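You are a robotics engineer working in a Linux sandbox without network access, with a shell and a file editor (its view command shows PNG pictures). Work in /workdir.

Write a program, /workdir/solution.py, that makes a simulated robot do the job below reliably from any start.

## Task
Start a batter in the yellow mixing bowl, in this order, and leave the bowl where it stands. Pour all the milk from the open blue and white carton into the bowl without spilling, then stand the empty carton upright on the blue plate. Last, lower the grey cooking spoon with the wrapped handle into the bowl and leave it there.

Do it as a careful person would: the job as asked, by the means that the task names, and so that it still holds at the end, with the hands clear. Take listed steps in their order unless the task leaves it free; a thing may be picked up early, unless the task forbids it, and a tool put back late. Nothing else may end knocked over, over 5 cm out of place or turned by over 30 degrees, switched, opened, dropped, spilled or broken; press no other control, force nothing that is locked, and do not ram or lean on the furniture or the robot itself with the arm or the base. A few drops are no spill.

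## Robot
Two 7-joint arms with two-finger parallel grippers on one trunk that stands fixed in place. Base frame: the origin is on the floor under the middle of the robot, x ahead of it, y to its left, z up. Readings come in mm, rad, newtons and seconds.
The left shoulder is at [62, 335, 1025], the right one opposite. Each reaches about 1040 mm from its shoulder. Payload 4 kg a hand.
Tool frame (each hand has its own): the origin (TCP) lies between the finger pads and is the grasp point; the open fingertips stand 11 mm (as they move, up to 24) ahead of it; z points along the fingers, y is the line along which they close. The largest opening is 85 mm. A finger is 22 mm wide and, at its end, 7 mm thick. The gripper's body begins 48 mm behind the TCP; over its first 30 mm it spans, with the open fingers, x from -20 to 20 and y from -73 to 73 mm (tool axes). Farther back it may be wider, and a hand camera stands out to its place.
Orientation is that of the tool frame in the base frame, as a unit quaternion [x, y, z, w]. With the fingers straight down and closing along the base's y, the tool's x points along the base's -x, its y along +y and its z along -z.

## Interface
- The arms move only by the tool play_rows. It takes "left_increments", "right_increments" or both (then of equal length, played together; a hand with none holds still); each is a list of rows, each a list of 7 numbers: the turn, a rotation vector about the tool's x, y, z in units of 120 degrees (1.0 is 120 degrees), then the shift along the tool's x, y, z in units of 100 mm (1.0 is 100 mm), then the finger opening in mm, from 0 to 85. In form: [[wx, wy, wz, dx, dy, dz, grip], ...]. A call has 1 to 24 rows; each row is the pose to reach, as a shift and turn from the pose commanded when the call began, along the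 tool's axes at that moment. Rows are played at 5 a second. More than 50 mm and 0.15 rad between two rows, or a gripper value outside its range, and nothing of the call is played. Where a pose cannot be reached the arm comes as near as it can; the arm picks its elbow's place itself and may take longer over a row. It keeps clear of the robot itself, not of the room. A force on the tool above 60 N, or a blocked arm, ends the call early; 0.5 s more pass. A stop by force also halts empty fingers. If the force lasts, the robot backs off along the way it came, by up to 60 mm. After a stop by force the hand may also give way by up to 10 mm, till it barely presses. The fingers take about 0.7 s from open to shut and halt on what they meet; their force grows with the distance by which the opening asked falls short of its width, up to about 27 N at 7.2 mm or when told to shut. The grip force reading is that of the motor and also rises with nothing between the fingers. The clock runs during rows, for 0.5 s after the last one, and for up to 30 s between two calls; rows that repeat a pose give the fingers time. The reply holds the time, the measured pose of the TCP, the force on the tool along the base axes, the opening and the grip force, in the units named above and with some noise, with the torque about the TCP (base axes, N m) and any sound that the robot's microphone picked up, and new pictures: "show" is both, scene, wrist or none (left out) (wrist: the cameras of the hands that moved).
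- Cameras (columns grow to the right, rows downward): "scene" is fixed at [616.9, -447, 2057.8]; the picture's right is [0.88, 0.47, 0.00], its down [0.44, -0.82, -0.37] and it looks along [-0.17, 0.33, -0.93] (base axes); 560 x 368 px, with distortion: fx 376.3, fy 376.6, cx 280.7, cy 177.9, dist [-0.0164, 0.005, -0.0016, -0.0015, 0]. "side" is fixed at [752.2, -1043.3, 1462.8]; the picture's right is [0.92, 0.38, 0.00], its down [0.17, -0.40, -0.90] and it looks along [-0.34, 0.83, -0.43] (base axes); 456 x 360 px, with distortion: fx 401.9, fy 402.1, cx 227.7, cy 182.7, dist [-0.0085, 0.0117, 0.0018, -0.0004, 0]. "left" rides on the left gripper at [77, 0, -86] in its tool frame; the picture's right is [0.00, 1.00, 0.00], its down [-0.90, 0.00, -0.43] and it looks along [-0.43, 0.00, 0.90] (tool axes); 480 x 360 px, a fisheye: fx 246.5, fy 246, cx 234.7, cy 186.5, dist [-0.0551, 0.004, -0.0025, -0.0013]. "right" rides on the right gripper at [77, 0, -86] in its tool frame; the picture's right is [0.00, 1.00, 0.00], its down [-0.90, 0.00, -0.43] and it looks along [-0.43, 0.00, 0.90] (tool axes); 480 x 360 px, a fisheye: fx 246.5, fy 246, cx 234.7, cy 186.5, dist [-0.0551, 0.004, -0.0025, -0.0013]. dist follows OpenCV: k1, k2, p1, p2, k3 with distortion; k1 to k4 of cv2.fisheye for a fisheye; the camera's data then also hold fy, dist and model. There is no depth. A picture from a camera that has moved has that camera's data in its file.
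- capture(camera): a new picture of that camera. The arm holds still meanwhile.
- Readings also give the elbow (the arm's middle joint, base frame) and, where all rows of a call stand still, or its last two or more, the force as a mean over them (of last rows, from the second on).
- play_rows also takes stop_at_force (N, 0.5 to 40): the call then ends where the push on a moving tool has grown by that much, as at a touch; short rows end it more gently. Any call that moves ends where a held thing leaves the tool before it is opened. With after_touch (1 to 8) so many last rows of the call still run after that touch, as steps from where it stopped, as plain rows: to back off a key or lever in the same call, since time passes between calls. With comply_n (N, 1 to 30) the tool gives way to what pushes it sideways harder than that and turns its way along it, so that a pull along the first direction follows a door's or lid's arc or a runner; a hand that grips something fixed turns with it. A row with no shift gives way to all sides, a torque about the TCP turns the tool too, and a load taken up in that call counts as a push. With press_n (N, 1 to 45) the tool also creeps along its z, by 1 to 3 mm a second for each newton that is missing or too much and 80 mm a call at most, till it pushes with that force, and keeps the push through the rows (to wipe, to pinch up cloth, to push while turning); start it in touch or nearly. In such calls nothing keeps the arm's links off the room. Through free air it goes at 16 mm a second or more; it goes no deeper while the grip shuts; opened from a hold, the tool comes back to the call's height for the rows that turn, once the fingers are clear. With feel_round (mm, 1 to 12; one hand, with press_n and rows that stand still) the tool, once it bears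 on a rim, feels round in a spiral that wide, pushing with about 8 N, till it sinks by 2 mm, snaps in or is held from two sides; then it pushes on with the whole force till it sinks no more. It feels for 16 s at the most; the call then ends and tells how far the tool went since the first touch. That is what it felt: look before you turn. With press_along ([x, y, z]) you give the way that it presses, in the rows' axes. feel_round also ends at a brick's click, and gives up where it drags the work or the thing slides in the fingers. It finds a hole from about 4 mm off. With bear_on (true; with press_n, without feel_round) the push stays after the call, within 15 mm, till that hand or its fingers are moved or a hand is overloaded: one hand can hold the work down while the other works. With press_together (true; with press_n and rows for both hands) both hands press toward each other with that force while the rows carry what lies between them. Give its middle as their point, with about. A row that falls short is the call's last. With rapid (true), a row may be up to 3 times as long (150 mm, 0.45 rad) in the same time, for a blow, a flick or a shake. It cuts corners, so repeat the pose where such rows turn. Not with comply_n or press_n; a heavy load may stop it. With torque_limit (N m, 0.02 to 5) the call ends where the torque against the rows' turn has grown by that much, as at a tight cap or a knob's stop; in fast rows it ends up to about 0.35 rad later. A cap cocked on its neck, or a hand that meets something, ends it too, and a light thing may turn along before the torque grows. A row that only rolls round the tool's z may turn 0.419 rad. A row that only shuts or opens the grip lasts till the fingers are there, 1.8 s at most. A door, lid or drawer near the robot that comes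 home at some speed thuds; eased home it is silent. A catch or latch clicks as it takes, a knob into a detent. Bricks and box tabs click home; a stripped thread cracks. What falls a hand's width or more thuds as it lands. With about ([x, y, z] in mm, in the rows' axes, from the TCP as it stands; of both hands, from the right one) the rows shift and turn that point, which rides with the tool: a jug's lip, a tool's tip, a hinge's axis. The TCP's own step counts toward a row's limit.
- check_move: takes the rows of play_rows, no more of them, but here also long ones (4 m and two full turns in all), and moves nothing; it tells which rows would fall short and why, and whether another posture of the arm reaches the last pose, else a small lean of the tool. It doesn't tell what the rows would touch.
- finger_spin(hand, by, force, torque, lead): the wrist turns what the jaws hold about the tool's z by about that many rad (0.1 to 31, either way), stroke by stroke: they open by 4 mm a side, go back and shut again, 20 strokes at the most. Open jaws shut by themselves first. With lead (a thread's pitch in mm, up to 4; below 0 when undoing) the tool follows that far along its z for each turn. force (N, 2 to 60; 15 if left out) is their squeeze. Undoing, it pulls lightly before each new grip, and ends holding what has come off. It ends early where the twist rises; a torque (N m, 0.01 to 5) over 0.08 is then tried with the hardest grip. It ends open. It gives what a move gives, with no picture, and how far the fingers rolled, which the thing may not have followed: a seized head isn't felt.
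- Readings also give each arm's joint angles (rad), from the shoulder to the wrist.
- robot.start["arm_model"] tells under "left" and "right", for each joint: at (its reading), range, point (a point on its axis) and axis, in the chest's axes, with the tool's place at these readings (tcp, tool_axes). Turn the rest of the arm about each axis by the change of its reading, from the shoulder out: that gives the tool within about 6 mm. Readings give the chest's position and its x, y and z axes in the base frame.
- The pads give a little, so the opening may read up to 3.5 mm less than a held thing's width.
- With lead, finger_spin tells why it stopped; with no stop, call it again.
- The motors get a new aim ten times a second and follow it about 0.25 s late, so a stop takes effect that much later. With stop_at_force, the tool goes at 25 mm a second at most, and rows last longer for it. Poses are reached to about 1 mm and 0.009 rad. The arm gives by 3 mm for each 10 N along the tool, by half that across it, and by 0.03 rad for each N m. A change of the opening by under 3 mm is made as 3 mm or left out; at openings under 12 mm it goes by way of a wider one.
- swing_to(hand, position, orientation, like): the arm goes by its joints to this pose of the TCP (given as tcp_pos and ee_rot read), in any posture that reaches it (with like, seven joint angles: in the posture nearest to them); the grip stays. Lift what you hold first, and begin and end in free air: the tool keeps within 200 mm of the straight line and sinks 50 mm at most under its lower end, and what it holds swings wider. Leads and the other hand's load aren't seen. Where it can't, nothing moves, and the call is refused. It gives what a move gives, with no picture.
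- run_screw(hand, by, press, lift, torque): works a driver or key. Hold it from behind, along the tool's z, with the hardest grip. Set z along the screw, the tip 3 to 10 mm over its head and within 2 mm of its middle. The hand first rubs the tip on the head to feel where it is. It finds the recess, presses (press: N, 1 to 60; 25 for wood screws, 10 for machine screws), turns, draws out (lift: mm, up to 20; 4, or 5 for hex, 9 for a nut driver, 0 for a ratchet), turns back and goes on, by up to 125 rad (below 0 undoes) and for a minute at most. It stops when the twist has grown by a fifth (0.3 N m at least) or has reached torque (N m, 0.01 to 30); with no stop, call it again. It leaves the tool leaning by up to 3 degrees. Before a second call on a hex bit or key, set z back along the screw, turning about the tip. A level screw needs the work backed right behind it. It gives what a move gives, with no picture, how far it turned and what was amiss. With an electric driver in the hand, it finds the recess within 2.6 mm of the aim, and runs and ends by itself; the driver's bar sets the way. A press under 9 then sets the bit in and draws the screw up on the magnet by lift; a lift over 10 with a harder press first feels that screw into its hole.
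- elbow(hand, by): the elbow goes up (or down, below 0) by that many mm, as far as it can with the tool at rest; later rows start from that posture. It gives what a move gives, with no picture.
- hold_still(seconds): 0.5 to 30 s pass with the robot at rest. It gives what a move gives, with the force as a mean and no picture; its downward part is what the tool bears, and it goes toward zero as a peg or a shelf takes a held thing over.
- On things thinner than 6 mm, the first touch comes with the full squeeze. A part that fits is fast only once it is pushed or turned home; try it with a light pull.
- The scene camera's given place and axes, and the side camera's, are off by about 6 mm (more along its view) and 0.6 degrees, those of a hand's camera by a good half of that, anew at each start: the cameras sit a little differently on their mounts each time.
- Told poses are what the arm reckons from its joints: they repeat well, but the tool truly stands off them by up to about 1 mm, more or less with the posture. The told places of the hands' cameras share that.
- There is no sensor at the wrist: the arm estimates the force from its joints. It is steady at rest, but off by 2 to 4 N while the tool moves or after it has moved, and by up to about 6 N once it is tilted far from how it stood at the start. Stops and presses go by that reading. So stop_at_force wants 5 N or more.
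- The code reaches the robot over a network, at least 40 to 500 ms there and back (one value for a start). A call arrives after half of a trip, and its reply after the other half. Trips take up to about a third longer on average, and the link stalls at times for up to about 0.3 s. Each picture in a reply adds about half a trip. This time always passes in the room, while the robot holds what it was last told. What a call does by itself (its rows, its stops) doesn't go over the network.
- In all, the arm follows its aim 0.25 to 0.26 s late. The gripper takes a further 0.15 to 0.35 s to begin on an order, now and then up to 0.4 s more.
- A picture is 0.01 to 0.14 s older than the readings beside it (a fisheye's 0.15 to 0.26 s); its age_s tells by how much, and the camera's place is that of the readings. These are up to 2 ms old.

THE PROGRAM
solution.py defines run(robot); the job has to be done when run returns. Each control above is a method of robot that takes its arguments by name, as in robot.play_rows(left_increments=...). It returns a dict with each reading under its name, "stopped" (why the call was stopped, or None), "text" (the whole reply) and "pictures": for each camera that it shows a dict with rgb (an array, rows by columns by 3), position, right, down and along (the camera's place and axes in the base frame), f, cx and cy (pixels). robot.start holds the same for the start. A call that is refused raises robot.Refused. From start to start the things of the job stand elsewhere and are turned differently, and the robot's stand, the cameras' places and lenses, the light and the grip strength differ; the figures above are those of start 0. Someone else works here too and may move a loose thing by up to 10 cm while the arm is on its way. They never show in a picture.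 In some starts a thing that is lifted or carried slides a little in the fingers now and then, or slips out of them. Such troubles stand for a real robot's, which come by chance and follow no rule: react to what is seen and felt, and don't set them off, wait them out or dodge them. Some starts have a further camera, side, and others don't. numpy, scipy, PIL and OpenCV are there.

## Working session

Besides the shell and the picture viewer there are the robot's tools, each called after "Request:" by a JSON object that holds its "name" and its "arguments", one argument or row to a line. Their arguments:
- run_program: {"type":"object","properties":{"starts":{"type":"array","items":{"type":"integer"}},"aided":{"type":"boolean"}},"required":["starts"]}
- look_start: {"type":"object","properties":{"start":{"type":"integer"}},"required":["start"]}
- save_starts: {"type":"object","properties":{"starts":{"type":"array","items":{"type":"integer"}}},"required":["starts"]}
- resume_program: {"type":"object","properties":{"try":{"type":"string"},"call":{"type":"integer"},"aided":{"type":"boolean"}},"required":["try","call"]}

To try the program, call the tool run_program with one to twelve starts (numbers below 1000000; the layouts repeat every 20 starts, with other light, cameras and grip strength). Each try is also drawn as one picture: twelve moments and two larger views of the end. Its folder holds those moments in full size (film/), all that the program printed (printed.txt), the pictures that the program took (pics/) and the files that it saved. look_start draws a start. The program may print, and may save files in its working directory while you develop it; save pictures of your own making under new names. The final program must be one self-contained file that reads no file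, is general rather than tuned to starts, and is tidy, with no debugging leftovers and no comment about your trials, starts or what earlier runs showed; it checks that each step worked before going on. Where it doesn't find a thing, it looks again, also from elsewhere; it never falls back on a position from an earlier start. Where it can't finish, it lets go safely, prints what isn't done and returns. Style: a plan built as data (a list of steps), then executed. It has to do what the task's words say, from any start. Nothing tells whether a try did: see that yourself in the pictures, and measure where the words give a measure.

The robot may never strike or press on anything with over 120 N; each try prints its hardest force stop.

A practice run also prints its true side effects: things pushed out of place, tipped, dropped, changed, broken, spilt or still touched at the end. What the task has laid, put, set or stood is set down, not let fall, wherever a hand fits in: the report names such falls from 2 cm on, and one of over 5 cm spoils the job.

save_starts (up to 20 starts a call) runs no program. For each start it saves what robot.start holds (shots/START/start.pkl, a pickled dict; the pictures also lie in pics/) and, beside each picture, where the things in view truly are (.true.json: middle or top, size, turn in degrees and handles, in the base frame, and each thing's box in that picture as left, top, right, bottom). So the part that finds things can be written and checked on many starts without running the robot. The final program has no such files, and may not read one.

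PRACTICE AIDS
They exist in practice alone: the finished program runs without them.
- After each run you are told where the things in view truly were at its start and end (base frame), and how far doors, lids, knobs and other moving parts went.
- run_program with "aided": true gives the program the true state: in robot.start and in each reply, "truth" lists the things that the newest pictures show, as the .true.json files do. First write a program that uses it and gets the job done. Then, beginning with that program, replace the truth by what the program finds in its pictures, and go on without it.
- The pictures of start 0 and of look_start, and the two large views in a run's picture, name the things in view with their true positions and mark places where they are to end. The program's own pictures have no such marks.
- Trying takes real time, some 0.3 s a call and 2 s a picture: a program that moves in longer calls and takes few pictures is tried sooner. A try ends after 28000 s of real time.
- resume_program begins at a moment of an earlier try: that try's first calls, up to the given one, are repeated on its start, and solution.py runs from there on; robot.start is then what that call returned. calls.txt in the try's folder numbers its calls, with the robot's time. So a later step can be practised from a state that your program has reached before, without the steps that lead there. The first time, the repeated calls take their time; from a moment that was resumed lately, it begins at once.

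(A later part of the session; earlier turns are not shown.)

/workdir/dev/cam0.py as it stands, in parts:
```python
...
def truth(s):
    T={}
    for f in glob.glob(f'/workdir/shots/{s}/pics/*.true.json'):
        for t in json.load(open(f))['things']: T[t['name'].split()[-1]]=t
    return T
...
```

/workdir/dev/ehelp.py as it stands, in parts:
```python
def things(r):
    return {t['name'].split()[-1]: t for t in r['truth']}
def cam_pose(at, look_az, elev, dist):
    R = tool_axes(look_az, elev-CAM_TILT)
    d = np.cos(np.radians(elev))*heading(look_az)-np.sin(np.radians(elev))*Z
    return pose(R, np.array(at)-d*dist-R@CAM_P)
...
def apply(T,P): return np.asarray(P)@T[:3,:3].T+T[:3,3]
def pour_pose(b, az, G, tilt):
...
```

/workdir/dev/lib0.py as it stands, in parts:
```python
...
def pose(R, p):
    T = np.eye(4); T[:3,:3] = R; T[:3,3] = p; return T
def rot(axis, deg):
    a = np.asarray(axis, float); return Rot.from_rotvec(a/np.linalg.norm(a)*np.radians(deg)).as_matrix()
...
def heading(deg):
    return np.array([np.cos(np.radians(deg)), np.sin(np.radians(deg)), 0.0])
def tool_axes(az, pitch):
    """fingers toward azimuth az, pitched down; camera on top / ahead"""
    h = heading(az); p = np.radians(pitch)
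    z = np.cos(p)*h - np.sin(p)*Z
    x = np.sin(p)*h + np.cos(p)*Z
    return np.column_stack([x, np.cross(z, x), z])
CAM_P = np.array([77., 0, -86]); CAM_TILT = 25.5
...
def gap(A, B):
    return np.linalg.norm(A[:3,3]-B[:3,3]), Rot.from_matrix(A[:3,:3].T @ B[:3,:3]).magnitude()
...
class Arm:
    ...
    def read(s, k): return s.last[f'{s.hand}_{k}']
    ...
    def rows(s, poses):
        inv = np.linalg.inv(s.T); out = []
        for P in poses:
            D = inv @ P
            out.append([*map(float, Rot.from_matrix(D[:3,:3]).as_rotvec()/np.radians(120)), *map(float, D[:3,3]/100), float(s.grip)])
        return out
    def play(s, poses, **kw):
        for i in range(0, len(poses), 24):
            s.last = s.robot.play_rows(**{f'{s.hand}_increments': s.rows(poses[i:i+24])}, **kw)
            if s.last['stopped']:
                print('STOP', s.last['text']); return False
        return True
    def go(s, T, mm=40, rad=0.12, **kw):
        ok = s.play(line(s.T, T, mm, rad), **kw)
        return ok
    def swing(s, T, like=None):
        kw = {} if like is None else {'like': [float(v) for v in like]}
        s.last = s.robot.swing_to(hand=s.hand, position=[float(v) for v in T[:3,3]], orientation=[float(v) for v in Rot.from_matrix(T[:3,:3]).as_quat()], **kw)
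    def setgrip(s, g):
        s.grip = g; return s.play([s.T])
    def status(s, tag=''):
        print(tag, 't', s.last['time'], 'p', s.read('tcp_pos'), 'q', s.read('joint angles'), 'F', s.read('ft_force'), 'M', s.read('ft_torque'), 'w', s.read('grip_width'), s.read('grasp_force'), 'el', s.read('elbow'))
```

Request:
{"name": "run_program", "arguments": {
  "starts": [5],
  "aided": true
}}

```text
start 5: the program ran to its end; ended at 41 s after 17 calls; force stops 0; side effects: none; picture: runs/007_start5/film.png
truly, at the start (base frame, mm): blue milk carton middle [578.0, -424.0, 948.0], turned -100.0 degrees; yellow mixing bowl middle [538.0, -11.0, 906.0], turned 90.0 degrees; side plate middle [886.0, -217.0, 860.0], turned -164.0 degrees; grey cooking spoon middle [588.0, 258.0, 868.0], turned -112.0 degrees
truly, at the end (base frame, mm): blue milk carton middle [578.0, -424.0, 948.0], turned -100.0 degrees; yellow mixing bowl middle [538.0, -11.0, 906.0], turned 90.0 degrees; side plate middle [886.0, -217.0, 860.0], turned -164.0 degrees; grey cooking spoon middle [588.0, 258.0, 868.0], turned -112.0 degrees; carton cap middle [500.0, -220.0, 857.0], turned 90.0 degrees
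by 122.0 mm and 0.175 rad; no clear posture reaches the last pose from here)', 'right hand would fall short': 'row 1, 2 (row 1: joint 4 at its end (1 is at the shoulder); short by 122.0 mm and 0.175 rad; no clear posture reaches the last pose from here)', 'pictures': {}}
-20 [800, -350] 0.6 t 16.0 p [799.4, -350.2, 1150.0] q [0.866, 0.754, 1.154, 1.716, -0.136, -0.257, -0.562] F [1.7, -3.5, 1.3] M [0.41, -0.21, 0.65] w 85.1 0.0 el [256.1, -114.2, 1327.8]
-20 [600, -300] 0.9 t 18.5 p [600.0, -299.2, 1149.5] q [1.583, 0.667, 1.649, 2.258, -0.284, -0.34, -0.438] F [1.6, -2.6, 0.0] M [0.32, -0.36, 0.52] w 85.1 0.1 el [69.0, -64.9, 1351.0]
0 [800, -350] 1.0 t 21.1 p [800.5, -349.3, 1149.4] q [0.496, 0.56, 0.805, 1.792, 0.492, -0.606, -0.773] F [1.5, -1.3, 0.4] M [0.21, -0.33, 0.36] w 85.1 0.0 el [263.8, -227.9, 1379.0]
0 [600, -300] 1.7 t 23.0 p [599.2, -300.9, 1148.8] q [1.166, 0.127, 1.171, 2.393, 0.038, -0.702, -0.145] F [2.2, -3.0, 0.7] M [0.34, -0.17, 0.4] w 85.1 0.0 el [92.1, -278.8, 1440.9]
30 [800, -350] 1.1 t 25.2 p [800.8, -350.4, 1150.6] q [0.059, 0.674, 0.686, 1.534, 1.131, -1.211, -1.134] F [3.2, -2.3, 1.1] M [-0.07, -0.2, 0.44] w 85.1 0.1 el [325.9, -320.9, 1351.2]
30 [600, -300] 2.2 t 27.0 p [598.8, -298.4, 1149.0] q [0.22, 0.251, 0.766, 2.217, 1.189, -1.216, -0.756] F [3.7, -1.6, 0.2] M [0.09, -0.39, 0.49] w 85.1 0.1 el [168.0, -313.0, 1431.1]
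60 [800, -350] 1.1 t 29.8 p [801.0, -349.9, 1150.4] q [-0.257, 0.995, 0.571, 0.819, 1.285, -1.688, -1.403] F [4.3, -1.9, 0.5] M [-0.1, -0.1, 0.64] w 85.1 0.0 el [402.0, -426.1, 1251.1]
60 [600, -300] 1.1 t 32.5 p [599.9, -300.7, 1150.8] q [-0.133, 0.552, 0.621, 1.726, 1.555, -1.775, -0.918] F [3.8, -1.2, 0.1] M [-0.17, -0.02, 0.49] w 85.1 0.2 el [281.1, -366.0, 1381.2]
90 [800, -350] 55.2 t 35.2 p [746.5, -336.5, 1150.1] q [-0.442, 1.302, 0.398, 0.033, 1.286, -1.911, -1.758] F [3.3, -2.5, 0.9] M [-0.51, 0.14, 0.44] w 85.1 0.1 el [425.0, -508.9, 1134.0]
90 [600, -300] 1.6 t 37.4 p [599.4, -301.3, 1150.6] q [-0.503, 0.831, -0.061, 1.086, 1.946, -1.92, -1.136] F [3.8, -2.3, 0.7] M [-0.44, 0.12, 0.47] w 85.1 0.0 el [328.9, -483.8, 1309.0]
110 [800, -350] 134.8 t 40.0 p [669.2, -317.2, 1149.9] q [-0.478, 1.272, -0.749, 0.201, 2.407, -2.051, -1.651] F [3.2, -2.8, 1.5] M [-0.48, 0.13, 0.27] w 85.1 0.1 el [412.9, -521.0, 1152.9]
110 [600, -300] 0.6 t 41.3 p [599.6, -300.5, 1150.0] q [-0.565, 1.316, -1.494, 0.454, 3.058, -2.039, -1.702] F [3.8, -2.2, 1.7] M [-0.43, 0.13, 0.38] w 85.1 0.0 el [395.9, -557.0, 1137.1]
```

```bash
cd /workdir && head -8 runs/007_start5/printed.txt | cut -c1-900; python - <<'EOF'
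import sys; sys.path.insert(0,'dev')
from cam0 import *
for s in range(20):
    T=truth(s); print(s, {k:(v['centre'][:2],v['yaw']) for k,v in T.items() if k in('carton','plate','bowl')})
EOF
```

```text
ready t 11.1 p [520.5, -480.0, 1200.1] q [-0.752, 0.346, 0.157, 1.361, 2.155, -1.663, -1.344] F [2.7, -0.5, 0.6] M [-0.14, 0.21, 0.19] w 85.1 0.1 el [161.0, -432.0, 1420.0]
{'stopped': None, 'text': 'every row is in reach', 'every row is in reach': '', 'pictures': {}}
{'stopped': None, 'text': 'right hand would fall short: row 2, 3 (row 2: joint 4 at its end (1 is at the shoulder); short by 32.0 mm and 0.314 rad; another posture of the arm reaches the last pose)', 'right hand would fall short': 'row 2, 3 (row 2: joint 4 at its end (1 is at the shoulder); short by 32.0 mm and 0.314 rad; another posture of the arm reaches the last pose)', 'pictures': {}}
{'stopped': None, 'text': 'right hand would fall short: row 1 (row 1: joint 4 at its end (1 is at the shoulder); short by 470.0 mm and 0.244 rad; no clear posture reaches the last pose from here)', 'right hand would fall short': 'row 1 (row 1: joint 4 at its end (1 is at the shoulder); short by 470.0 mm and 0.244 rad; no clear posture reaches the last pose from here)', 'pictures': {}}
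{'stopped': None, 'text': 'right hand would fall short: row 1, 2 (row 1: joint 4 at its end (1 is at the shoulder); short by 122.0 mm and 0.175 rad; no clear posture reaches the last pose from here)', 'right hand would fall short': 'row 1, 2 (row 1: joint 4 at its end (1 is at the shoulder); short by 122.0 mm and 0.175 rad; no clear posture reaches the last pose from here)', 'pictures': {}}
-20 [800, -350] 0.6 t 16.0 p [799.4, -350.2, 1150.0] q [0.866, 0.754, 1.154, 1.716, -0.136, -0.257, -0.562] F [1.7, -3.5, 1.3] M [0.41, -0.21, 0.65] w 85.1 0.0 el [256.1, -114.2, 1327.8]
-20 [600, -300] 0.9 t 18.5 p [600.0, -299.2, 1149.5] q [1.583, 0.667, 1.649, 2.258, -0.284, -0.34, -0.438] F [1.6, -2.6, 0.0] M [0.32, -0.36, 0.52] w 85.1 0.1 el [69.0, -64.9, 1351.0]
0 [800, -350] 1.0 t 21.1 p [800.5, -349.3, 1149.4] q [0.496, 0.56, 0.805, 1.792, 0.492, -0.606, -0.773] F [1.5, -1.3, 0.4] M [0.21, -0.33, 0.36] w 85.1 0.0 el [263.8, -227.9, 1379.0]
0 {'carton': ([528.0, -424.0], -93.0), 'bowl': ([488.0, -11.0], 90.0), 'plate': ([747.0, -198.0], -2.0)}
1 {'carton': ([664.0, -371.0], 166.0), 'bowl': ([538.0, -61.0], 90.0), 'plate': ([923.0, -152.0], -112.0)}
2 {'carton': ([590.0, -504.0], -120.0), 'bowl': ([538.0, -61.0], 90.0), 'plate': ([895.0, -421.0], 35.0)}
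3 {'carton': ([830.0, -247.0], -36.0), 'bowl': ([538.0, -11.0], 90.0), 'plate': ([847.0, 8.0], -39.0)}
4 {'carton': ([592.0, -442.0], 16.0), 'bowl': ([588.0, -61.0], 90.0), 'plate': ([954.0, -80.0], 106.0)}
5 {'carton': ([578.0, -424.0], -100.0), 'bowl': ([538.0, -11.0], 90.0), 'plate': ([886.0, -217.0], -164.0)}
6 {'carton': ([446.0, -312.0], -98.0), 'bowl': ([488.0, -11.0], 90.0), 'plate': ([797.0, -74.0], 81.0)}
7 {'carton': ([574.0, -421.0], -12.0), 'bowl': ([538.0, 39.0], 90.0), 'plate': ([802.0, -283.0], 67.0)}
8 {'carton': ([753.0, -359.0], -98.0), 'bowl': ([538.0, 39.0], 90.0), 'plate': ([874.0, 54.0], -149.0)}
9 {'carton': ([536.0, -489.0], 32.0), 'bowl': ([538.0, -61.0], 90.0), 'plate': ([828.0, -329.0], 58.0)}
10 {'carton': ([525.0, -456.0], 85.0), 'bowl': ([538.0, -11.0], 90.0), 'plate': ([734.0, -440.0], -91.0)}
11 {'carton': ([531.0, -502.0], -114.0), 'bowl': ([538.0, -11.0], 90.0), 'plate': ([878.0, -377.0], -35.0)}
12 {'carton': ([653.0, -302.0], -113.0), 'bowl': ([588.0, 39.0], 90.0), 'plate': ([953.0, -93.0], -54.0)}
13 {'carton': ([808.0, -428.0], 10.0), 'bowl': ([538.0, -61.0], 90.0), 'plate': ([826.0, -90.0], -152.0)}
14 {'carton': ([646.0, -481.0], 39.0), 'bowl': ([538.0, -61.0], 90.0), 'plate': ([891.0, -278.0], 98.0)}
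15 {'carton': ([549.0, -392.0], 26.0), 'bowl': ([538.0, -61.0], 90.0), 'plate': ([813.0, -174.0], -175.0)}
16 {'carton': ([681.0, -305.0], -59.0), 'bowl': ([488.0, -61.0], 90.0), 'plate': ([889.0, -64.0], -97.0)}
17 {'carton': ([588.0, -364.0], 155.0), 'bowl': ([538.0, 39.0], 90.0), 'plate': ([919.0, -367.0], 47.0)}
18 {'carton': ([626.0, -328.0], -20.0), 'bowl': ([538.0, -11.0], 90.0), 'plate': ([932.0, -323.0], 124.0)}
19 {'carton': ([724.0, -447.0], 73.0), 'bowl': ([538.0, -11.0], 90.0), 'plate': ([946.0, -218.0], 11.0)}
```

```bash
cd /workdir/dev && df -h /workdir | tail -1 && cat > e6.py <<'EOF'
def shift(*v): return pose(np.eye(3), v)
def up(d): return shift(0,0,d)
LOG=[]; K={}
def snap(arm, tag, cam=None):
    cam = cam or arm.hand
    r = arm.robot.capture(camera=cam); p = dict(r['pictures'][cam]); p['rgb'] = cv2.imencode('.png', p['rgb'])[1]
    th = things(r)
    for k,t in th.items():
        if k in K and np.linalg.norm(np.subtract(t['centre'],K[k]['centre']))>3 and k!=K.get('held'): print('   MOVED',k,K[k]['centre'],K[k]['yaw'],'->',t['centre'],t['yaw'],t['tilt'])
        K[k]=t
    LOG.append(dict(tag=tag,cam=cam,pic=p,truth=th,T=arm.T,w=arm.read('grip_width'),hand=arm.hand))
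    h=K.get('held'); extra=''
    if h in th and (arm.hand=='right')==(h=='carton'): extra=f"inhand {apply(np.linalg.inv(arm.T),th[h]['centre']).round(1)} tilt {th[h]['tilt']} yaw {th[h]['yaw']}"
    print(tag,cam,'t',arm.last['time'],arm.read('tcp_pos'),'w',arm.read('grip_width'),'F',arm.read('ft_force'),extra)
def reaches(arm, poses):
    return 'every row is in reach' in arm.robot.check_move(**{f'{arm.hand}_increments': arm.rows(poses)})['text']
def clearance(T,b):
    P=apply(T,[(0,0,z) for z in np.arange(-330,0,20)]+[(0,y,-55) for y in (-40,40)])
    d=np.hypot(np.maximum(np.linalg.norm(P[:,:2]-b[:2],axis=1)-140,0),np.maximum(P[:,2]-963,0))
    return d.min()-50
def cpos(k): return np.array(K[k]['centre'])
G = pose(tool_axes(0,10),[0,0,105])
def plan_grasp(R):
    c=cpos('carton'); yaw=K['carton']['yaw']; b=cpos('bowl'); out=np.degrees(np.arctan2(c[1]+335,c[0]-60))
    C=[]
    for k in range(-4,5):
        for e in (0,-7,7,-14,14,-21,21):
            for so in (115,85):
                az=yaw+90*k+e
                if -45<az-out<115: C.append((abs(e)+0.1*abs(az-out-35)+(115-so)*0.3,az,so))
    for cost,az,so in sorted(C):
        F=pose(rot(Z,az),[c[0],c[1],850]); g=F@G; pre=F@shift(-so,0,0)@G
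        look=F@pose(tool_axes(0,35),[-so,0,320])
        if min(clearance(g,b),clearance(pre,b))>15 and reaches(R,[look,pre,g,up(150)@g]):
            print('grasp',az,so,cost); return az,so
    raise RuntimeError('no grasp')
def job(robot):
    K.update(things(robot.start))
    R = Arm(robot,'right'); L = Arm(robot,'left')
    b=cpos('bowl')
    T=cam_pose(b+[0,0,0],-60,55,420); L.swing(T,[0,0.3,0,1.5,0,1.3,0]); L.status('L'); snap(L,'observer')
    R.swing(pose(tool_axes(45,35),[600,-400,1220]),[-0.4,0.4,0.3,1.5,1.8,-1.6,-1.1]); R.status('R'); snap(R,'ready')
    def F(): c=cpos('carton'); return pose(rot(Z,az),[c[0],c[1],850])
    for attempt in range(4):
        az,so=plan_grasp(R); c0=cpos('carton'); ok=True
        for tag,mm,P in [('look',40,pose(tool_axes(0,35),[-so,0,320])),('mid',30,pose(tool_axes(0,18),[-so,0,215])),('pre',25,shift(-so,0,0)@G),('near',15,shift(-65,0,0)@G),('at',10,G)]:
            R.go(F()@P,mm=mm); snap(R,tag)
            if np.linalg.norm(cpos('carton')-c0)>8: ok=False; R.go(R.T@shift(0,0,-30)); R.go(up(1170-R.T[2,3])@R.T); break
        if not ok: continue
        K['held']='carton'; R.setgrip(0); snap(R,'gripped'); g=R.T
        ok=R.go(up(25)@g,mm=6); snap(R,'lift25')
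        if ok: ok=R.go(up(140)@g,mm=20); snap(R,'lift140')
        if ok: break
        K['held']=None; R.setgrip(85); snap(R,'lost'); snap(R,'lost','scene'); R.go(R.T@shift(0,0,-100)); R.go(up(1170-R.T[2,3])@R.T); snap(R,'lost')
    snap(L,'bowl'); b=cpos('bowl')
    for paz in (65,80,50,95):
        if reaches(R,[pour_pose(b,paz,G,t) for t in (0,40,80,120,160)]): break
    print('pour az',paz)
    R.go(pour_pose(b,paz,G,0),mm=25,rad=0.08); R.status('over'); snap(R,'over'); snap(L,'bowl'); b=cpos('bowl')
    t0=0
    for t,step in [(55,4),(100,1.5),(130,2.5),(160,4)]:
        R.play([pour_pose(b,paz,G,a) for a in np.linspace(t0,t,int((t-t0)/step)+1)[1:]]); t0=t
        snap(R,f'tilt{t}'); snap(L,f'tilt{t}'); print('   ',gap(R.T,pour_pose(b,paz,G,t)),R.read('joint angles'))
    robot.hold_still(seconds=3)
    R.play([pour_pose(b,paz,G,a) for a in np.arange(t0-5,-0.01,-5)]); snap(R,'back'); snap(L,'poured')
    p=cpos('plate'); out=np.degrees(np.arctan2(p[1]+335,p[0]-60))
    for az in sorted(np.arange(-40,100,10),key=lambda a:abs(a-out-25)):
        P=pose(rot(Z,az),[p[0],p[1],857]); pre=P@shift(-100,0,0)@G
        if min(clearance(P@G,b),clearance(pre,b))>15 and reaches(R,[up(135)@P@G,P@G,pre,up(150)@pre]): break
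    print('place az',az)
    cam=apply(L.T,CAM_P); d=p-cam; T=cam_pose(p,np.degrees(np.arctan2(d[1],d[0])),np.degrees(np.arctan2(-d[2],np.hypot(*d[:2])))+15,np.linalg.norm(d))
    T=pose(T[:3,:3],cam-T[:3,:3]@CAM_P); print('left turn',reaches(L,[T])); L.go(T); snap(L,'plate0')
    def P(): p=cpos('plate'); return pose(rot(Z,az),[p[0],p[1],857])
    R.go(up(135)@P()@G,mm=30,rad=0.1); snap(R,'overplate'); snap(L,'plate1'); snap(R,'plate1','scene')
    R.go(up(135)@P()@G); R.go(up(30)@P()@G,mm=20); snap(R,'lowplate'); snap(L,'plate2')
    R.go(up(30)@P()@G); R.go(up(-15)@P()@G,mm=2,stop_at_force=6); snap(R,'down')
    K['held']=None; R.setgrip(85); R.go(R.T@shift(0,0,-100),mm=15); snap(R,'placed')
    R.go(up(150)@R.T); snap(R,'placed2'); snap(L,'placed')
    R.go(pose(tool_axes(45,35),[600,-400,1220]))
    Gs = pose(tool_axes(0,80),[-115,0,24])
    def S(): s=cpos('spoon'); return pose(rot(Z,K['spoon']['yaw']),[s[0],s[1],850])
    for attempt in range(3):
        L.grip=85; T=S()@pose(tool_axes(0,60),[-90,0,230]); print('spoon look',reaches(L,[T]),reaches(L,[T,up(90)@S()@Gs,S()@Gs]))
        L.go(T); L.status('L'); snap(L,'slook')
        L.grip=65; L.go(up(90)@S()@Gs,mm=25); snap(L,'shover'); L.go(up(40)@S()@Gs,mm=15); snap(L,'snear'); L.go(up(40)@S()@Gs); L.go(S()@Gs,mm=6); snap(L,'sat')
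        S0=S(); K['held']='spoon'; L.setgrip(0); snap(L,'sgrip')
        S1=up(15)@S0@shift(-45,0,0)
        ok=L.go(up(8)@S0@Gs,mm=4) and L.go(S1@Gs,mm=10); snap(L,'slift15')
        if ok: ok=L.go(shift(-40,0,150)@S1@Gs,mm=20); snap(L,'slift150')
        if ok: break
        K['held']=None; L.setgrip(85); snap(L,'slost'); snap(L,'slost','scene'); L.go(up(1080-L.T[2,3])@L.T)
    tip=np.array([161,0,1.])
    def sp(pitch,r,z,az=-90):
        Rm=rot(Z,az)@rot(Y,pitch); b=cpos('bowl')
        return pose(Rm,np.r_[b[:2],z]+heading(az)*r-Rm@tip)@Gs
    L.go(sp(15,50,1010),mm=25); snap(L,'sover')
    L.go(sp(30,50,900),mm=15); snap(L,'sin')
    L.go(sp(27,60,861),mm=6); L.go(sp(25,79,860),mm=3); L.go(sp(23.7,79,858),mm=2); snap(L,'sseat')
    L.setgrip(42); L.setgrip(65); snap(L,'sopen')
    L.go(L.T@shift(0,0,-120),mm=10); snap(L,'sup')
    L.grip=85; L.go(cam_pose(cpos('bowl')+[0,50,30],-45,55,400)); snap(L,'send'); snap(L,'send','scene')
    print(K['spoon'],K['bowl']['centre'])
def run(robot):
    try: job(robot)
    finally: pickle.dump(LOG,open('log.pkl','wb'))
EOF
cat lib0.py ehelp.py e6.py > ../solution.py
```

```text
/dev/vda        252G  1.6G   80G   2% /
```

Request:
{"name": "run_program", "arguments": {
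  "starts": [0,1,2,3,4,5],
  "aided": true
}}

```text
start 0: the program crashed; ended at 46 s after 30 calls; force stops 0; side effects: milk top is still touched; picture: runs/008_start0/film.png
truly, at the start (base frame, mm): blue milk carton middle [528.0, -424.0, 948.0], turned -93.0 degrees; yellow mixing bowl middle [488.0, -11.0, 906.0], turned 90.0 degrees; side plate middle [747.0, -198.0, 860.0], turned -2.0 degrees; grey cooking spoon middle [538.0, 258.0, 868.0], turned -112.0 degrees
truly, at the end (base frame, mm): blue milk carton middle [562.0, -43.0, 1082.0], turned -110.0 degrees; yellow mixing bowl middle [488.0, -11.0, 906.0], turned 90.0 degrees; side plate middle [747.0, -198.0, 860.0], turned -2.0 degrees; grey cooking spoon middle [538.0, 258.0, 868.0], turned -112.0 degrees; carton cap middle [450.0, -220.0, 857.0], turned 90.0 degrees; left shallow island drawer middle [632.0, 60.0, 720.0], slid to 0.0 (shut 0.0, open 430.0)
truly, parts that move: middle shallow island drawer slides from 0 (shut) to 430 (open) mm: 0 at the start, 0 to 0 on the way, 0 at the end; left shallow island drawer slides from 0 (shut) to 430 (open) mm: 0 at the start, 0 to 0 on the way, 0 at the end
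L t 4.9 p [386.0, 165.5, 1140.2] q [1.267, -0.627, 0.96, 2.257, -0.452, 0.525, 1.161] F [-1.8, -0.1, 0.8] M [0.22, -0.13, 0.25] w 85.3 0.0 el [-5.1, 564.0, 1369.0]
observer left t 4.9 [386.0, 165.5, 1140.2] w 85.3 F [-1.8, -0.1, 0.8] 
R t 16.4 p [599.6, -399.8, 1219.7] q [-0.237, 0.312, 0.527, 1.381, 2.021, -1.496, -1.52] F [1.0, -4.2, 1.4] M [0.18, 0.53, 0.16] w 85.3 0.1 el [187.1, -366.9, 1424.0]
ready right t 16.4 [599.6, -399.8, 1219.7] w 85.3 F [1.0, -4.2, 1.4] 
grasp 80.0 115 12.576741969262473
look right t 22.1 [508.4, -538.0, 1171.0] w 85.3 F [0.9, -2.8, 0.5] 
mid right t 24.4 [508.5, -537.0, 1064.4] w 85.3 F [1.2, -4.6, 1.9] 
pre right t 26.9 [508.2, -537.1, 954.7] w 85.3 F [-2.6, -4.2, 2.9] 
near right t 29.1 [516.5, -488.3, 955.0] w 85.3 F [-1.4, -4.6, 1.8] 
at right t 32.0 [528.6, -423.7, 954.9] w 85.3 F [-0.5, -4.9, 1.6] 
gripped right t 34.6 [528.2, -424.5, 955.2] w 72.1 F [0.5, -5.0, 1.0] inhand [-5.7 -1.6  3.3] tilt 0 yaw -95.0
lift25 right t 37.0 [528.2, -424.4, 980.3] w 72.1 F [-0.3, -3.8, -3.5] inhand [-6.8 -1.6  3.4] tilt 0 yaw -95.0
lift140 right t 39.6 [528.8, -424.4, 1095.4] w 72.1 F [0.0, -3.9, -3.3] inhand [-6.9 -2.2  3.3] tilt 0 yaw -95.0
bowl left t 4.9 [386.0, 165.5, 1140.2] w 85.3 F [-1.8, -0.1, 0.8] 
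pour az 65
over t 45.4 p [562.8, -45.6, 1088.4] q [-0.634, 0.703, -0.972, 2.03, 1.374, -0.62, -0.426] F [-0.8, -6.2, -1.7] M [0.01, 0.57, 0.06] w 72.1 26.4 el [270.9, -495.9, 1349.0]
Traceback (most recent call last):
  File "solution.py", line 216, in run
    try: job(robot)
         ~~~^^^^^^^
  File "solution.py", line 171, in job
    R.go(pour_pose(b,paz,G,0),mm=25,rad=0.08); R.status('over'); snap(R,'over'); snap(L,'bowl'); b=cpos('bowl')
                                                                 ~~~~^^^^^^^^^^
  File "solution.py", line 121, in snap
    if k in K and np.linalg.norm(np.subtract(t['centre'],K[k]['centre']))>3 and k!=K.get('held'): print('   MOVED',k,K[k]['centre'],K[k]['yaw'],'->',t['centre'],t['yaw'],t['tilt'])
                                                                                                                                    ~~~~^^^^^^^
KeyError: 'yaw'

start 1: the program crashed; ended at 31 s after 15 calls; force stops 0; side effects: none; picture: runs/008_start1/film.png
truly, at the start (base frame, mm): blue milk carton middle [664.0, -371.0, 948.0], turned 166.0 degrees; yellow mixing bowl middle [538.0, -61.0, 906.0], turned 90.0 degrees; side plate middle [923.0, -152.0, 860.0], turned -112.0 degrees; grey cooking spoon middle [588.0, 208.0, 868.0], turned -112.0 degrees
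truly, at the end (base frame, mm): blue milk carton middle [664.0, -371.0, 948.0], turned 166.0 degrees; yellow mixing bowl middle [538.0, -61.0, 906.0], turned 90.0 degrees; side plate middle [923.0, -152.0, 860.0], turned -112.0 degrees; grey cooking spoon middle [588.0, 208.0, 868.0], turned -112.0 degrees; carton cap middle [500.0, -270.0, 857.0], turned 90.0 degrees; middle shallow island drawer middle [682.0, -636.0, 720.0], slid to 0.0 (shut 0.0, open 430.0); left shallow island drawer middle [682.0, 10.0, 720.0], slid to 0.0 (shut 0.0, open 430.0)
truly, parts that move: middle shallow island drawer slides from 0 (shut) to 430 (open) mm: 0 at the start, 0 to 0 on the way, 0 at the end; left shallow island drawer slides from 0 (shut) to 430 (open) mm: 0 at the start, 0 to 0 on the way, 0 at the end
L t 4.8 p [435.8, 116.0, 1140.1] q [1.497, -0.456, 1.154, 2.18, -0.717, 0.459, 1.381] F [0.0, 1.0, -3.1] M [-0.45, -0.17, -0.01] w 85.1 0.1 el [55.8, 510.0, 1405.0]
observer left t 4.8 [435.8, 116.0, 1140.1] w 85.1 F [0.0, 1.0, -3.1] 
R t 20.4 p [599.6, -400.0, 1219.9] q [-0.279, 0.314, 0.475, 1.374, 2.033, -1.491, -1.518] F [3.2, 2.4, -0.5] M [-0.09, -0.21, 0.16] w 85.1 0.0 el [185.9, -372.0, 1423.9]
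ready right t 20.4 [599.6, -400.0, 1219.9] w 85.1 F [3.2, 2.4, -0.5] 
grasp 76.0 115 4.441094495535572
look right t 23.1 [635.8, -482.4, 1170.3] w 85.1 F [0.2, 2.0, -0.3] 
mid right t 24.8 [635.9, -482.5, 1065.5] w 85.1 F [-0.6, 2.1, 0.7] 
pre right t 26.6 [636.5, -483.6, 953.9] w 85.1 F [-0.7, 2.4, 0.0] 
near right t 28.3 [647.6, -434.3, 955.5] w 85.1 F [1.3, 3.5, 1.2] 
Traceback (most recent call last):
  File "solution.py", line 216, in run
    try: job(robot)
         ~~~^^^^^^^
  File "solution.py", line 159, in job
    R.go(F()@P,mm=mm); snap(R,tag)
                       ~~~~^^^^^^^
  File "solution.py", line 121, in snap
    if k in K and np.linalg.norm(np.subtract(t['centre'],K[k]['centre']))>3 and k!=K.get('held'): print('   MOVED',k,K[k]['centre'],K[k]['yaw'],'->',t['centre'],t['yaw'],t['tilt'])
                                                                                                                                    ~~~~^^^^^^^
KeyError: 'yaw'

start 2: the program crashed; ended at 39 s after 25 calls; force stops 0; side effects: milk top is still touched; picture: runs/008_start2/film.png
truly, at the start (base frame, mm): blue milk carton middle [590.0, -504.0, 948.0], turned -120.0 degrees; yellow mixing bowl middle [538.0, -61.0, 906.0], turned 90.0 degrees; side plate middle [895.0, -421.0, 860.0], turned 35.0 degrees; grey cooking spoon middle [588.0, 208.0, 868.0], turned -112.0 degrees
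truly, at the end (base frame, mm): blue milk carton middle [614.0, -96.0, 1084.0], turned -115.0 degrees; yellow mixing bowl middle [538.0, -61.0, 906.0], turned 90.0 degrees; side plate middle [895.0, -421.0, 860.0], turned 35.0 degrees; grey cooking spoon middle [588.0, 208.0, 868.0], turned -112.0 degrees; carton cap middle [500.0, -270.0, 857.0], turned 90.0 degrees; left shallow island drawer middle [682.0, 10.0, 720.0], slid to 0.0 (shut 0.0, open 430.0)
truly, parts that move: middle shallow island drawer slides from 0 (shut) to 430 (open) mm: 0 at the start, 0 to 0 on the way, 0 at the end; left shallow island drawer slides from 0 (shut) to 430 (open) mm: 0 at the start, 0 to 0 on the way, 0 at the end
L t 5.4 p [436.0, 115.9, 1140.9] q [1.497, -0.456, 1.155, 2.178, -0.721, 0.464, 1.388] F [0.2, -1.6, -2.7] M [-0.12, -0.14, 0.26] w 85.2 0.1 el [56.0, 510.0, 1404.9]
observer left t 5.4 [436.0, 115.9, 1140.9] w 85.2 F [0.2, -1.6, -2.7] 
R t 16.8 p [600.2, -399.7, 1219.6] q [-0.251, 0.316, 0.511, 1.375, 2.025, -1.497, -1.52] F [-0.7, -1.5, -1.0] M [0.27, -0.01, 0.03] w 85.2 0.1 el [188.0, -369.0, 1424.0]
ready right t 16.8 [600.2, -399.7, 1219.6] w 85.2 F [-0.7, -1.5, -1.0] 
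grasp 60.0 115 4.268581418152948
look right t 19.2 [531.6, -604.2, 1170.8] w 85.2 F [-1.6, -0.8, -2.0] 
mid right t 21.0 [532.3, -602.7, 1065.1] w 85.2 F [-2.3, -1.6, -1.7] 
pre right t 23.1 [532.4, -605.0, 955.1] w 85.2 F [-2.3, -2.9, -2.6] 
near right t 24.9 [557.6, -559.5, 954.9] w 85.2 F [-2.6, -3.6, -1.1] 
at right t 27.3 [590.2, -503.8, 954.2] w 85.2 F [-3.1, -2.7, -2.6] 
gripped right t 29.6 [590.3, -503.8, 954.4] w 73.6 F [-2.2, -1.6, -2.9] inhand [-5.4 -0.2  0.6] tilt 0 yaw -120.0
lift25 right t 31.6 [590.2, -504.7, 979.1] w 73.6 F [-2.6, -1.7, -6.8] inhand [-6.1 -0.   0.7] tilt 0 yaw -120.0
lift140 right t 34.1 [589.5, -503.4, 1094.5] w 73.6 F [-2.9, -1.8, -6.6] inhand [-5.5  0.7  0.7] tilt 0 yaw -120.0
bowl left t 5.4 [436.0, 115.9, 1140.9] w 85.2 F [0.2, -1.6, -2.7] 
pour az 65
over t 39.1 p [613.9, -95.0, 1089.9] q [-0.274, 0.574, -0.251, 1.873, 1.477, -1.091, -0.691] F [-3.2, -1.9, -6.8] M [0.73, -0.26, -0.41] w 73.6 38.3 el [277.0, -397.2, 1378.8]
Traceback (most recent call last):
  File "solution.py", line 216, in run
    try: job(robot)
         ~~~^^^^^^^
  File "solution.py", line 171, in job
    R.go(pour_pose(b,paz,G,0),mm=25,rad=0.08); R.status('over'); snap(R,'over'); snap(L,'bowl'); b=cpos('bowl')
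                                                                 ~~~~^^^^^^^^^^
  File "solution.py", line 121, in snap
    if k in K and np.linalg.norm(np.subtract(t['centre'],K[k]['centre']))>3 and k!=K.get('held'): print('   MOVED',k,K[k]['centre'],K[k]['yaw'],'->',t['centre'],t['yaw'],t['tilt'])
                                                                                                                                    ~~~~^^^^^^^
KeyError: 'yaw'

start 3: the program crashed; ended at 25 s after 13 calls; force stops 0; side effects: none; picture: runs/008_start3/film.png
truly, at the start (base frame, mm): blue milk carton middle [830.0, -247.0, 948.0], turned -36.0 degrees; yellow mixing bowl middle [538.0, -11.0, 906.0], turned 90.0 degrees; side plate middle [847.0, 8.0, 860.0], turned -39.0 degrees; grey cooking spoon middle [588.0, 258.0, 868.0], turned -112.0 degrees; carton cap middle [500.0, -220.0, 857.0], turned 90.0 degrees
truly, at the end (base frame, mm): blue milk carton middle [830.0, -247.0, 948.0], turned -36.0 degrees; yellow mixing bowl middle [538.0, -11.0, 906.0], turned 90.0 degrees; side plate middle [847.0, 8.0, 860.0], turned -39.0 degrees; grey cooking spoon middle [588.0, 258.0, 868.0], turned -112.0 degrees; carton cap middle [500.0, -220.0, 857.0], turned 90.0 degrees; middle shallow island drawer middle [682.0, -586.0, 720.0], slid to 0.0 (shut 0.0, open 430.0); left shallow island drawer middle [682.0, 60.0, 720.0], slid to 0.0 (shut 0.0, open 430.0)
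truly, parts that move: middle shallow island drawer slides from 0 (shut) to 430 (open) mm: 0 at the start, 0 to 0 on the way, 0 at the end; left shallow island drawer slides from 0 (shut) to 430 (open) mm: 0 at the start, 0 to 0 on the way, 0 at the end
L t 4.4 p [436.0, 166.2, 1140.5] q [1.426, -0.55, 1.18, 2.159, -0.553, 0.552, 1.318] F [2.5, 0.0, -1.7] M [-0.44, -0.15, -0.42] w 85.0 0.1 el [38.0, 543.8, 1387.0]
observer left t 4.4 [436.0, 166.2, 1140.5] w 85.0 F [2.5, 0.0, -1.7] 
R t 18.3 p [600.1, -400.5, 1219.7] q [-0.248, 0.318, 0.52, 1.375, 2.021, -1.503, -1.52] F [1.1, 1.2, 0.9] M [0.17, 0.18, -0.15] w 85.0 0.0 el [189.0, -369.0, 1423.8]
ready right t 18.3 [600.1, -400.5, 1219.7] w 85.0 F [1.1, 1.2, 0.9] 
grasp 54.0 115 1.2480198248343015
look right t 20.2 [762.5, -338.8, 1169.6] w 85.0 F [1.0, 1.8, 0.6] 
mid right t 21.8 [762.6, -340.9, 1065.0] w 85.0 F [2.3, 1.5, 1.3] 
pre right t 23.5 [761.9, -339.5, 956.3] w 85.0 F [0.7, 1.8, 1.8] 
Traceback (most recent call last):
  File "solution.py", line 216, in run
    try: job(robot)
         ~~~^^^^^^^
  File "solution.py", line 159, in job
    R.go(F()@P,mm=mm); snap(R,tag)
                       ~~~~^^^^^^^
  File "solution.py", line 121, in snap
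    if k in K and np.linalg.norm(np.subtract(t['centre'],K[k]['centre']))>3 and k!=K.get('held'): print('   MOVED',k,K[k]['centre'],K[k]['yaw'],'->',t['centre'],t['yaw'],t['tilt'])
                                                                                                                                    ~~~~^^^^^^^
KeyError: 'yaw'

start 4: the program crashed; ended at 40 s after 25 calls; force stops 0; side effects: yellow bowl was pushed out of place; milk top is still touched; picture: runs/008_start4/film.png
truly, at the start (base frame, mm): blue milk carton middle [592.0, -442.0, 948.0], turned 16.0 degrees; yellow mixing bowl middle [588.0, -61.0, 906.0], turned 90.0 degrees; side plate middle [954.0, -80.0, 860.0], turned 106.0 degrees; grey cooking spoon middle [638.0, 208.0, 868.0], turned -112.0 degrees
truly, at the end (base frame, mm): blue milk carton middle [660.0, -97.0, 1013.0], turned 61.0 degrees; yellow mixing bowl middle [547.0, 47.0, 906.0], turned 116.0 degrees; side plate middle [954.0, -80.0, 860.0], turned 106.0 degrees; grey cooking spoon middle [617.0, 256.0, 868.0], turned -130.0 degrees; left shallow island drawer middle [732.0, 10.0, 720.0], slid to 0.0 (shut 0.0, open 430.0)
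truly, parts that move: middle shallow island drawer slides from 0 (shut) to 430 (open) mm: 0 at the start, 0 to 0 on the way, 0 at the end; left shallow island drawer slides from 0 (shut) to 430 (open) mm: 0 at the start, 0 to 0 on the way, 0 at the end
, 1140.7] q [-1.236, 0.578, -1.707, 2.014, -0.314, 0.384, 1.056] F [-1.6, 0.4, 3.2] M [0.55, 0.03, 0.19] w 85.1 0.2 el [121.9, 546.0, 1381.0]
observer left t 5.8 [486.1, 115.3, 1140.7] w 85.1 F [-1.6, 0.4, 3.2] 
R t 21.0 p [600.0, -400.1, 1219.8] q [-0.225, 0.316, 0.548, 1.377, 2.018, -1.503, -1.517] F [2.0, 0.4, 2.6] M [-0.28, 0.45, 0.16] w 85.1 0.0 el [189.0, -365.7, 1424.0]
ready right t 21.0 [600.0, -400.1, 1219.8] w 85.1 F [2.0, 0.4, 2.6] 
grasp 16.0 115 0.7627947081025731
look right t 22.7 [480.4, -474.2, 1170.1] w 85.1 F [0.6, -0.7, 2.8] 
mid right t 24.4 [482.0, -473.5, 1065.5] w 85.1 F [0.1, -2.1, 4.2] 
pre right t 26.1 [481.0, -473.1, 955.1] w 85.1 F [1.6, -0.6, 3.5] 
near right t 27.6 [530.0, -460.0, 954.5] w 85.1 F [-1.0, -0.2, 3.4] 
at right t 29.7 [592.6, -441.7, 954.7] w 85.1 F [-0.8, 0.6, 2.9] 
gripped right t 31.5 [592.3, -441.8, 954.7] w 73.6 F [0.4, 0.0, 3.3] inhand [-5.8 -0.1 -0.3] tilt 0 yaw 16.0
lift25 right t 33.3 [591.6, -441.5, 982.1] w 75.2 F [-1.1, -1.9, 4.1] inhand [-34.1  -0.9  -2.9] tilt 2 yaw 13.0
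lift140 right t 35.7 [592.7, -442.1, 1092.8] w 70.7 F [0.4, -0.7, -0.9] inhand [-78.   -0.8  11.6] tilt 5 yaw 12.0
bowl left t 5.8 [486.1, 115.3, 1140.7] w 85.1 F [-1.6, 0.4, 3.2] 
pour az 65
over t 39.5 p [661.9, -95.1, 1091.2] q [-0.072, 0.637, 0.03, 1.709, 1.438, -1.223, -0.81] F [0.0, 3.0, 0.2] M [-0.42, 0.39, -0.11] w 70.7 41.3 el [309.9, -353.0, 1362.9]
   MOVED bowl [588.0, -61.0, 906.0] 90.0 -> [547.0, 47.0, 906.0] 116.0 0
   MOVED spoon [638.0, 208.0, 868.0] -112.0 -> [617.0, 256.0, 868.0] -130.0 8
Traceback (most recent call last):
  File "solution.py", line 216, in run
    try: job(robot)
         ~~~^^^^^^^
  File "solution.py", line 171, in job
    R.go(pour_pose(b,paz,G,0),mm=25,rad=0.08); R.status('over'); snap(R,'over'); snap(L,'bowl'); b=cpos('bowl')
                                                                 ~~~~^^^^^^^^^^
  File "solution.py", line 121, in snap
    if k in K and np.linalg.norm(np.subtract(t['centre'],K[k]['centre']))>3 and k!=K.get('held'): print('   MOVED',k,K[k]['centre'],K[k]['yaw'],'->',t['centre'],t['yaw'],t['tilt'])
                                                                                                                                    ~~~~^^^^^^^
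KeyError: 'yaw'

start 5: the program crashed; ended at 39 s after 26 calls; force stops 0; side effects: milk top is still touched; picture: runs/008_start5/film.png
truly, at the start (base frame, mm): blue milk carton middle [578.0, -424.0, 948.0], turned -100.0 degrees; yellow mixing bowl middle [538.0, -11.0, 906.0], turned 90.0 degrees; side plate middle [886.0, -217.0, 860.0], turned -164.0 degrees; grey cooking spoon middle [588.0, 258.0, 868.0], turned -112.0 degrees
truly, at the end (base frame, mm): blue milk carton middle [612.0, -43.0, 1085.0], turned -114.0 degrees; yellow mixing bowl middle [538.0, -11.0, 906.0], turned 90.0 degrees; side plate middle [886.0, -217.0, 860.0], turned -164.0 degrees; grey cooking spoon middle [588.0, 258.0, 868.0], turned -112.0 degrees; carton cap middle [500.0, -220.0, 857.0], turned 90.0 degrees; left shallow island drawer middle [682.0, 60.0, 720.0], slid to 0.0 (shut 0.0, open 430.0)
truly, parts that move: middle shallow island drawer slides from 0 (shut) to 430 (open) mm: 0 at the start, 0 to 0 on the way, 0 at the end; left shallow island drawer slides from 0 (shut) to 430 (open) mm: 0 at the start, 0 to 0 on the way, 0 at the end
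L t 4.8 p [435.9, 165.4, 1140.7] q [1.44, -0.564, 1.18, 2.159, -0.529, 0.539, 1.295] F [0.3, -2.3, 2.6] M [0.34, 0.22, 0.15] w 85.1 0.1 el [41.0, 549.0, 1383.9]
observer left t 4.8 [435.9, 165.4, 1140.7] w 85.1 F [0.3, -2.3, 2.6] 
R t 17.4 p [599.8, -399.7, 1219.7] q [-0.248, 0.318, 0.518, 1.372, 2.025, -1.503, -1.525] F [1.6, 0.0, -0.3] M [-0.09, -0.15, -0.04] w 85.1 0.0 el [189.1, -368.8, 1423.9]
ready right t 17.4 [599.8, -399.7, 1219.7] w 85.1 F [1.6, 0.0, -0.3] 
grasp 80.0 115 5.474906753756674
look right t 21.2 [557.5, -536.4, 1168.9] w 85.1 F [2.7, 0.8, 0.3] 
mid right t 22.9 [558.4, -538.6, 1066.5] w 85.1 F [2.1, -2.1, -0.4] 
pre right t 24.7 [557.9, -537.0, 955.6] w 85.1 F [2.5, -1.8, 1.3] 
near right t 26.3 [567.0, -487.4, 954.3] w 85.1 F [3.6, -3.5, 0.0] 
at right t 28.4 [577.3, -424.3, 955.2] w 85.1 F [4.0, -3.0, 0.7] 
gripped right t 30.4 [577.8, -424.8, 955.4] w 73.0 F [3.6, -2.3, 1.4] inhand [-7.  -0.1  3.1] tilt 0 yaw -99.0
lift25 right t 32.2 [578.3, -425.0, 980.0] w 73.0 F [3.7, -2.7, -4.2] inhand [-6.7 -0.5  2.1] tilt 0 yaw -99.0
lift140 right t 34.1 [577.4, -424.9, 1095.7] w 73.0 F [3.3, -2.9, -4.1] inhand [-6.3 -0.7  3. ] tilt 0 yaw -99.0
bowl left t 4.8 [435.9, 165.4, 1140.7] w 85.1 F [0.3, -2.3, 2.6] 
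pour az 65
over t 38.5 p [612.0, -44.9, 1090.9] q [-0.721, 1.063, -1.367, 1.859, 1.831, -0.187, -0.686] F [2.6, -1.7, -3.8] M [-0.18, -0.16, 0.4] w 73.0 29.8 el [326.9, -578.0, 1235.1]
Traceback (most recent call last):
  File "solution.py", line 216, in run
    try: job(robot)
         ~~~^^^^^^^
  File "solution.py", line 171, in job
    R.go(pour_pose(b,paz,G,0),mm=25,rad=0.08); R.status('over'); snap(R,'over'); snap(L,'bowl'); b=cpos('bowl')
                                                                 ~~~~^^^^^^^^^^
  File "solution.py", line 121, in snap
    if k in K and np.linalg.norm(np.subtract(t['centre'],K[k]['centre']))>3 and k!=K.get('held'): print('   MOVED',k,K[k]['centre'],K[k]['yaw'],'->',t['centre'],t['yaw'],t['tilt'])
                                                                                                                                    ~~~~^^^^^^^
KeyError: 'yaw'
```

```bash
cd /workdir; ls runs | tail -8
```

```text
006_start7
007_start5
008_start0
008_start1
008_start2
008_start3
008_start4
008_start5
```

```bash
cd /workdir/dev && python - <<'EOF'
s=open('e6.py').read()
s=s.replace("    th = things(r)\n    for k,t in th.items():","    th = {k:t for k,t in things(r).items() if k in ('carton','bowl','plate','spoon')}\n    for k,t in th.items():")
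s=s.replace("""        ok=R.go(up(25)@g,mm=6); snap(R,'lift25')
        if ok: ok=R.go(up(140)@g,mm=20); snap(R,'lift140')
        if ok: break
        K['held']=None; R.setgrip(85);""","""        for h,mm in ((15,5),(40,8),(85,12),(140,15)):
            ok=R.go(up(h)@g,mm=mm); snap(R,f'lift{h}')
            if not ok: break
            slid=948+h-cpos('carton')[2]
            if slid>10:
                print('SLID',slid); ok=False; R.go(up(slid-5)@g,mm=3,stop_at_force=6); snap(R,'setback'); break
        if ok: break
        K['held']=None; R.setgrip(85);""")
s=s.replace("b+[0,0,0],-60,55,420","b,-75,55,420")
s=s.replace("""snap(L,'slift150')
""","""snap(L,'slift150')
        if ok and L.read('grip_width')<10: ok=False
""")
open('e6.py','w').write(s)
EOF
cat lib0.py ehelp.py e6.py > ../solution.py
```

```text
(no output)
```

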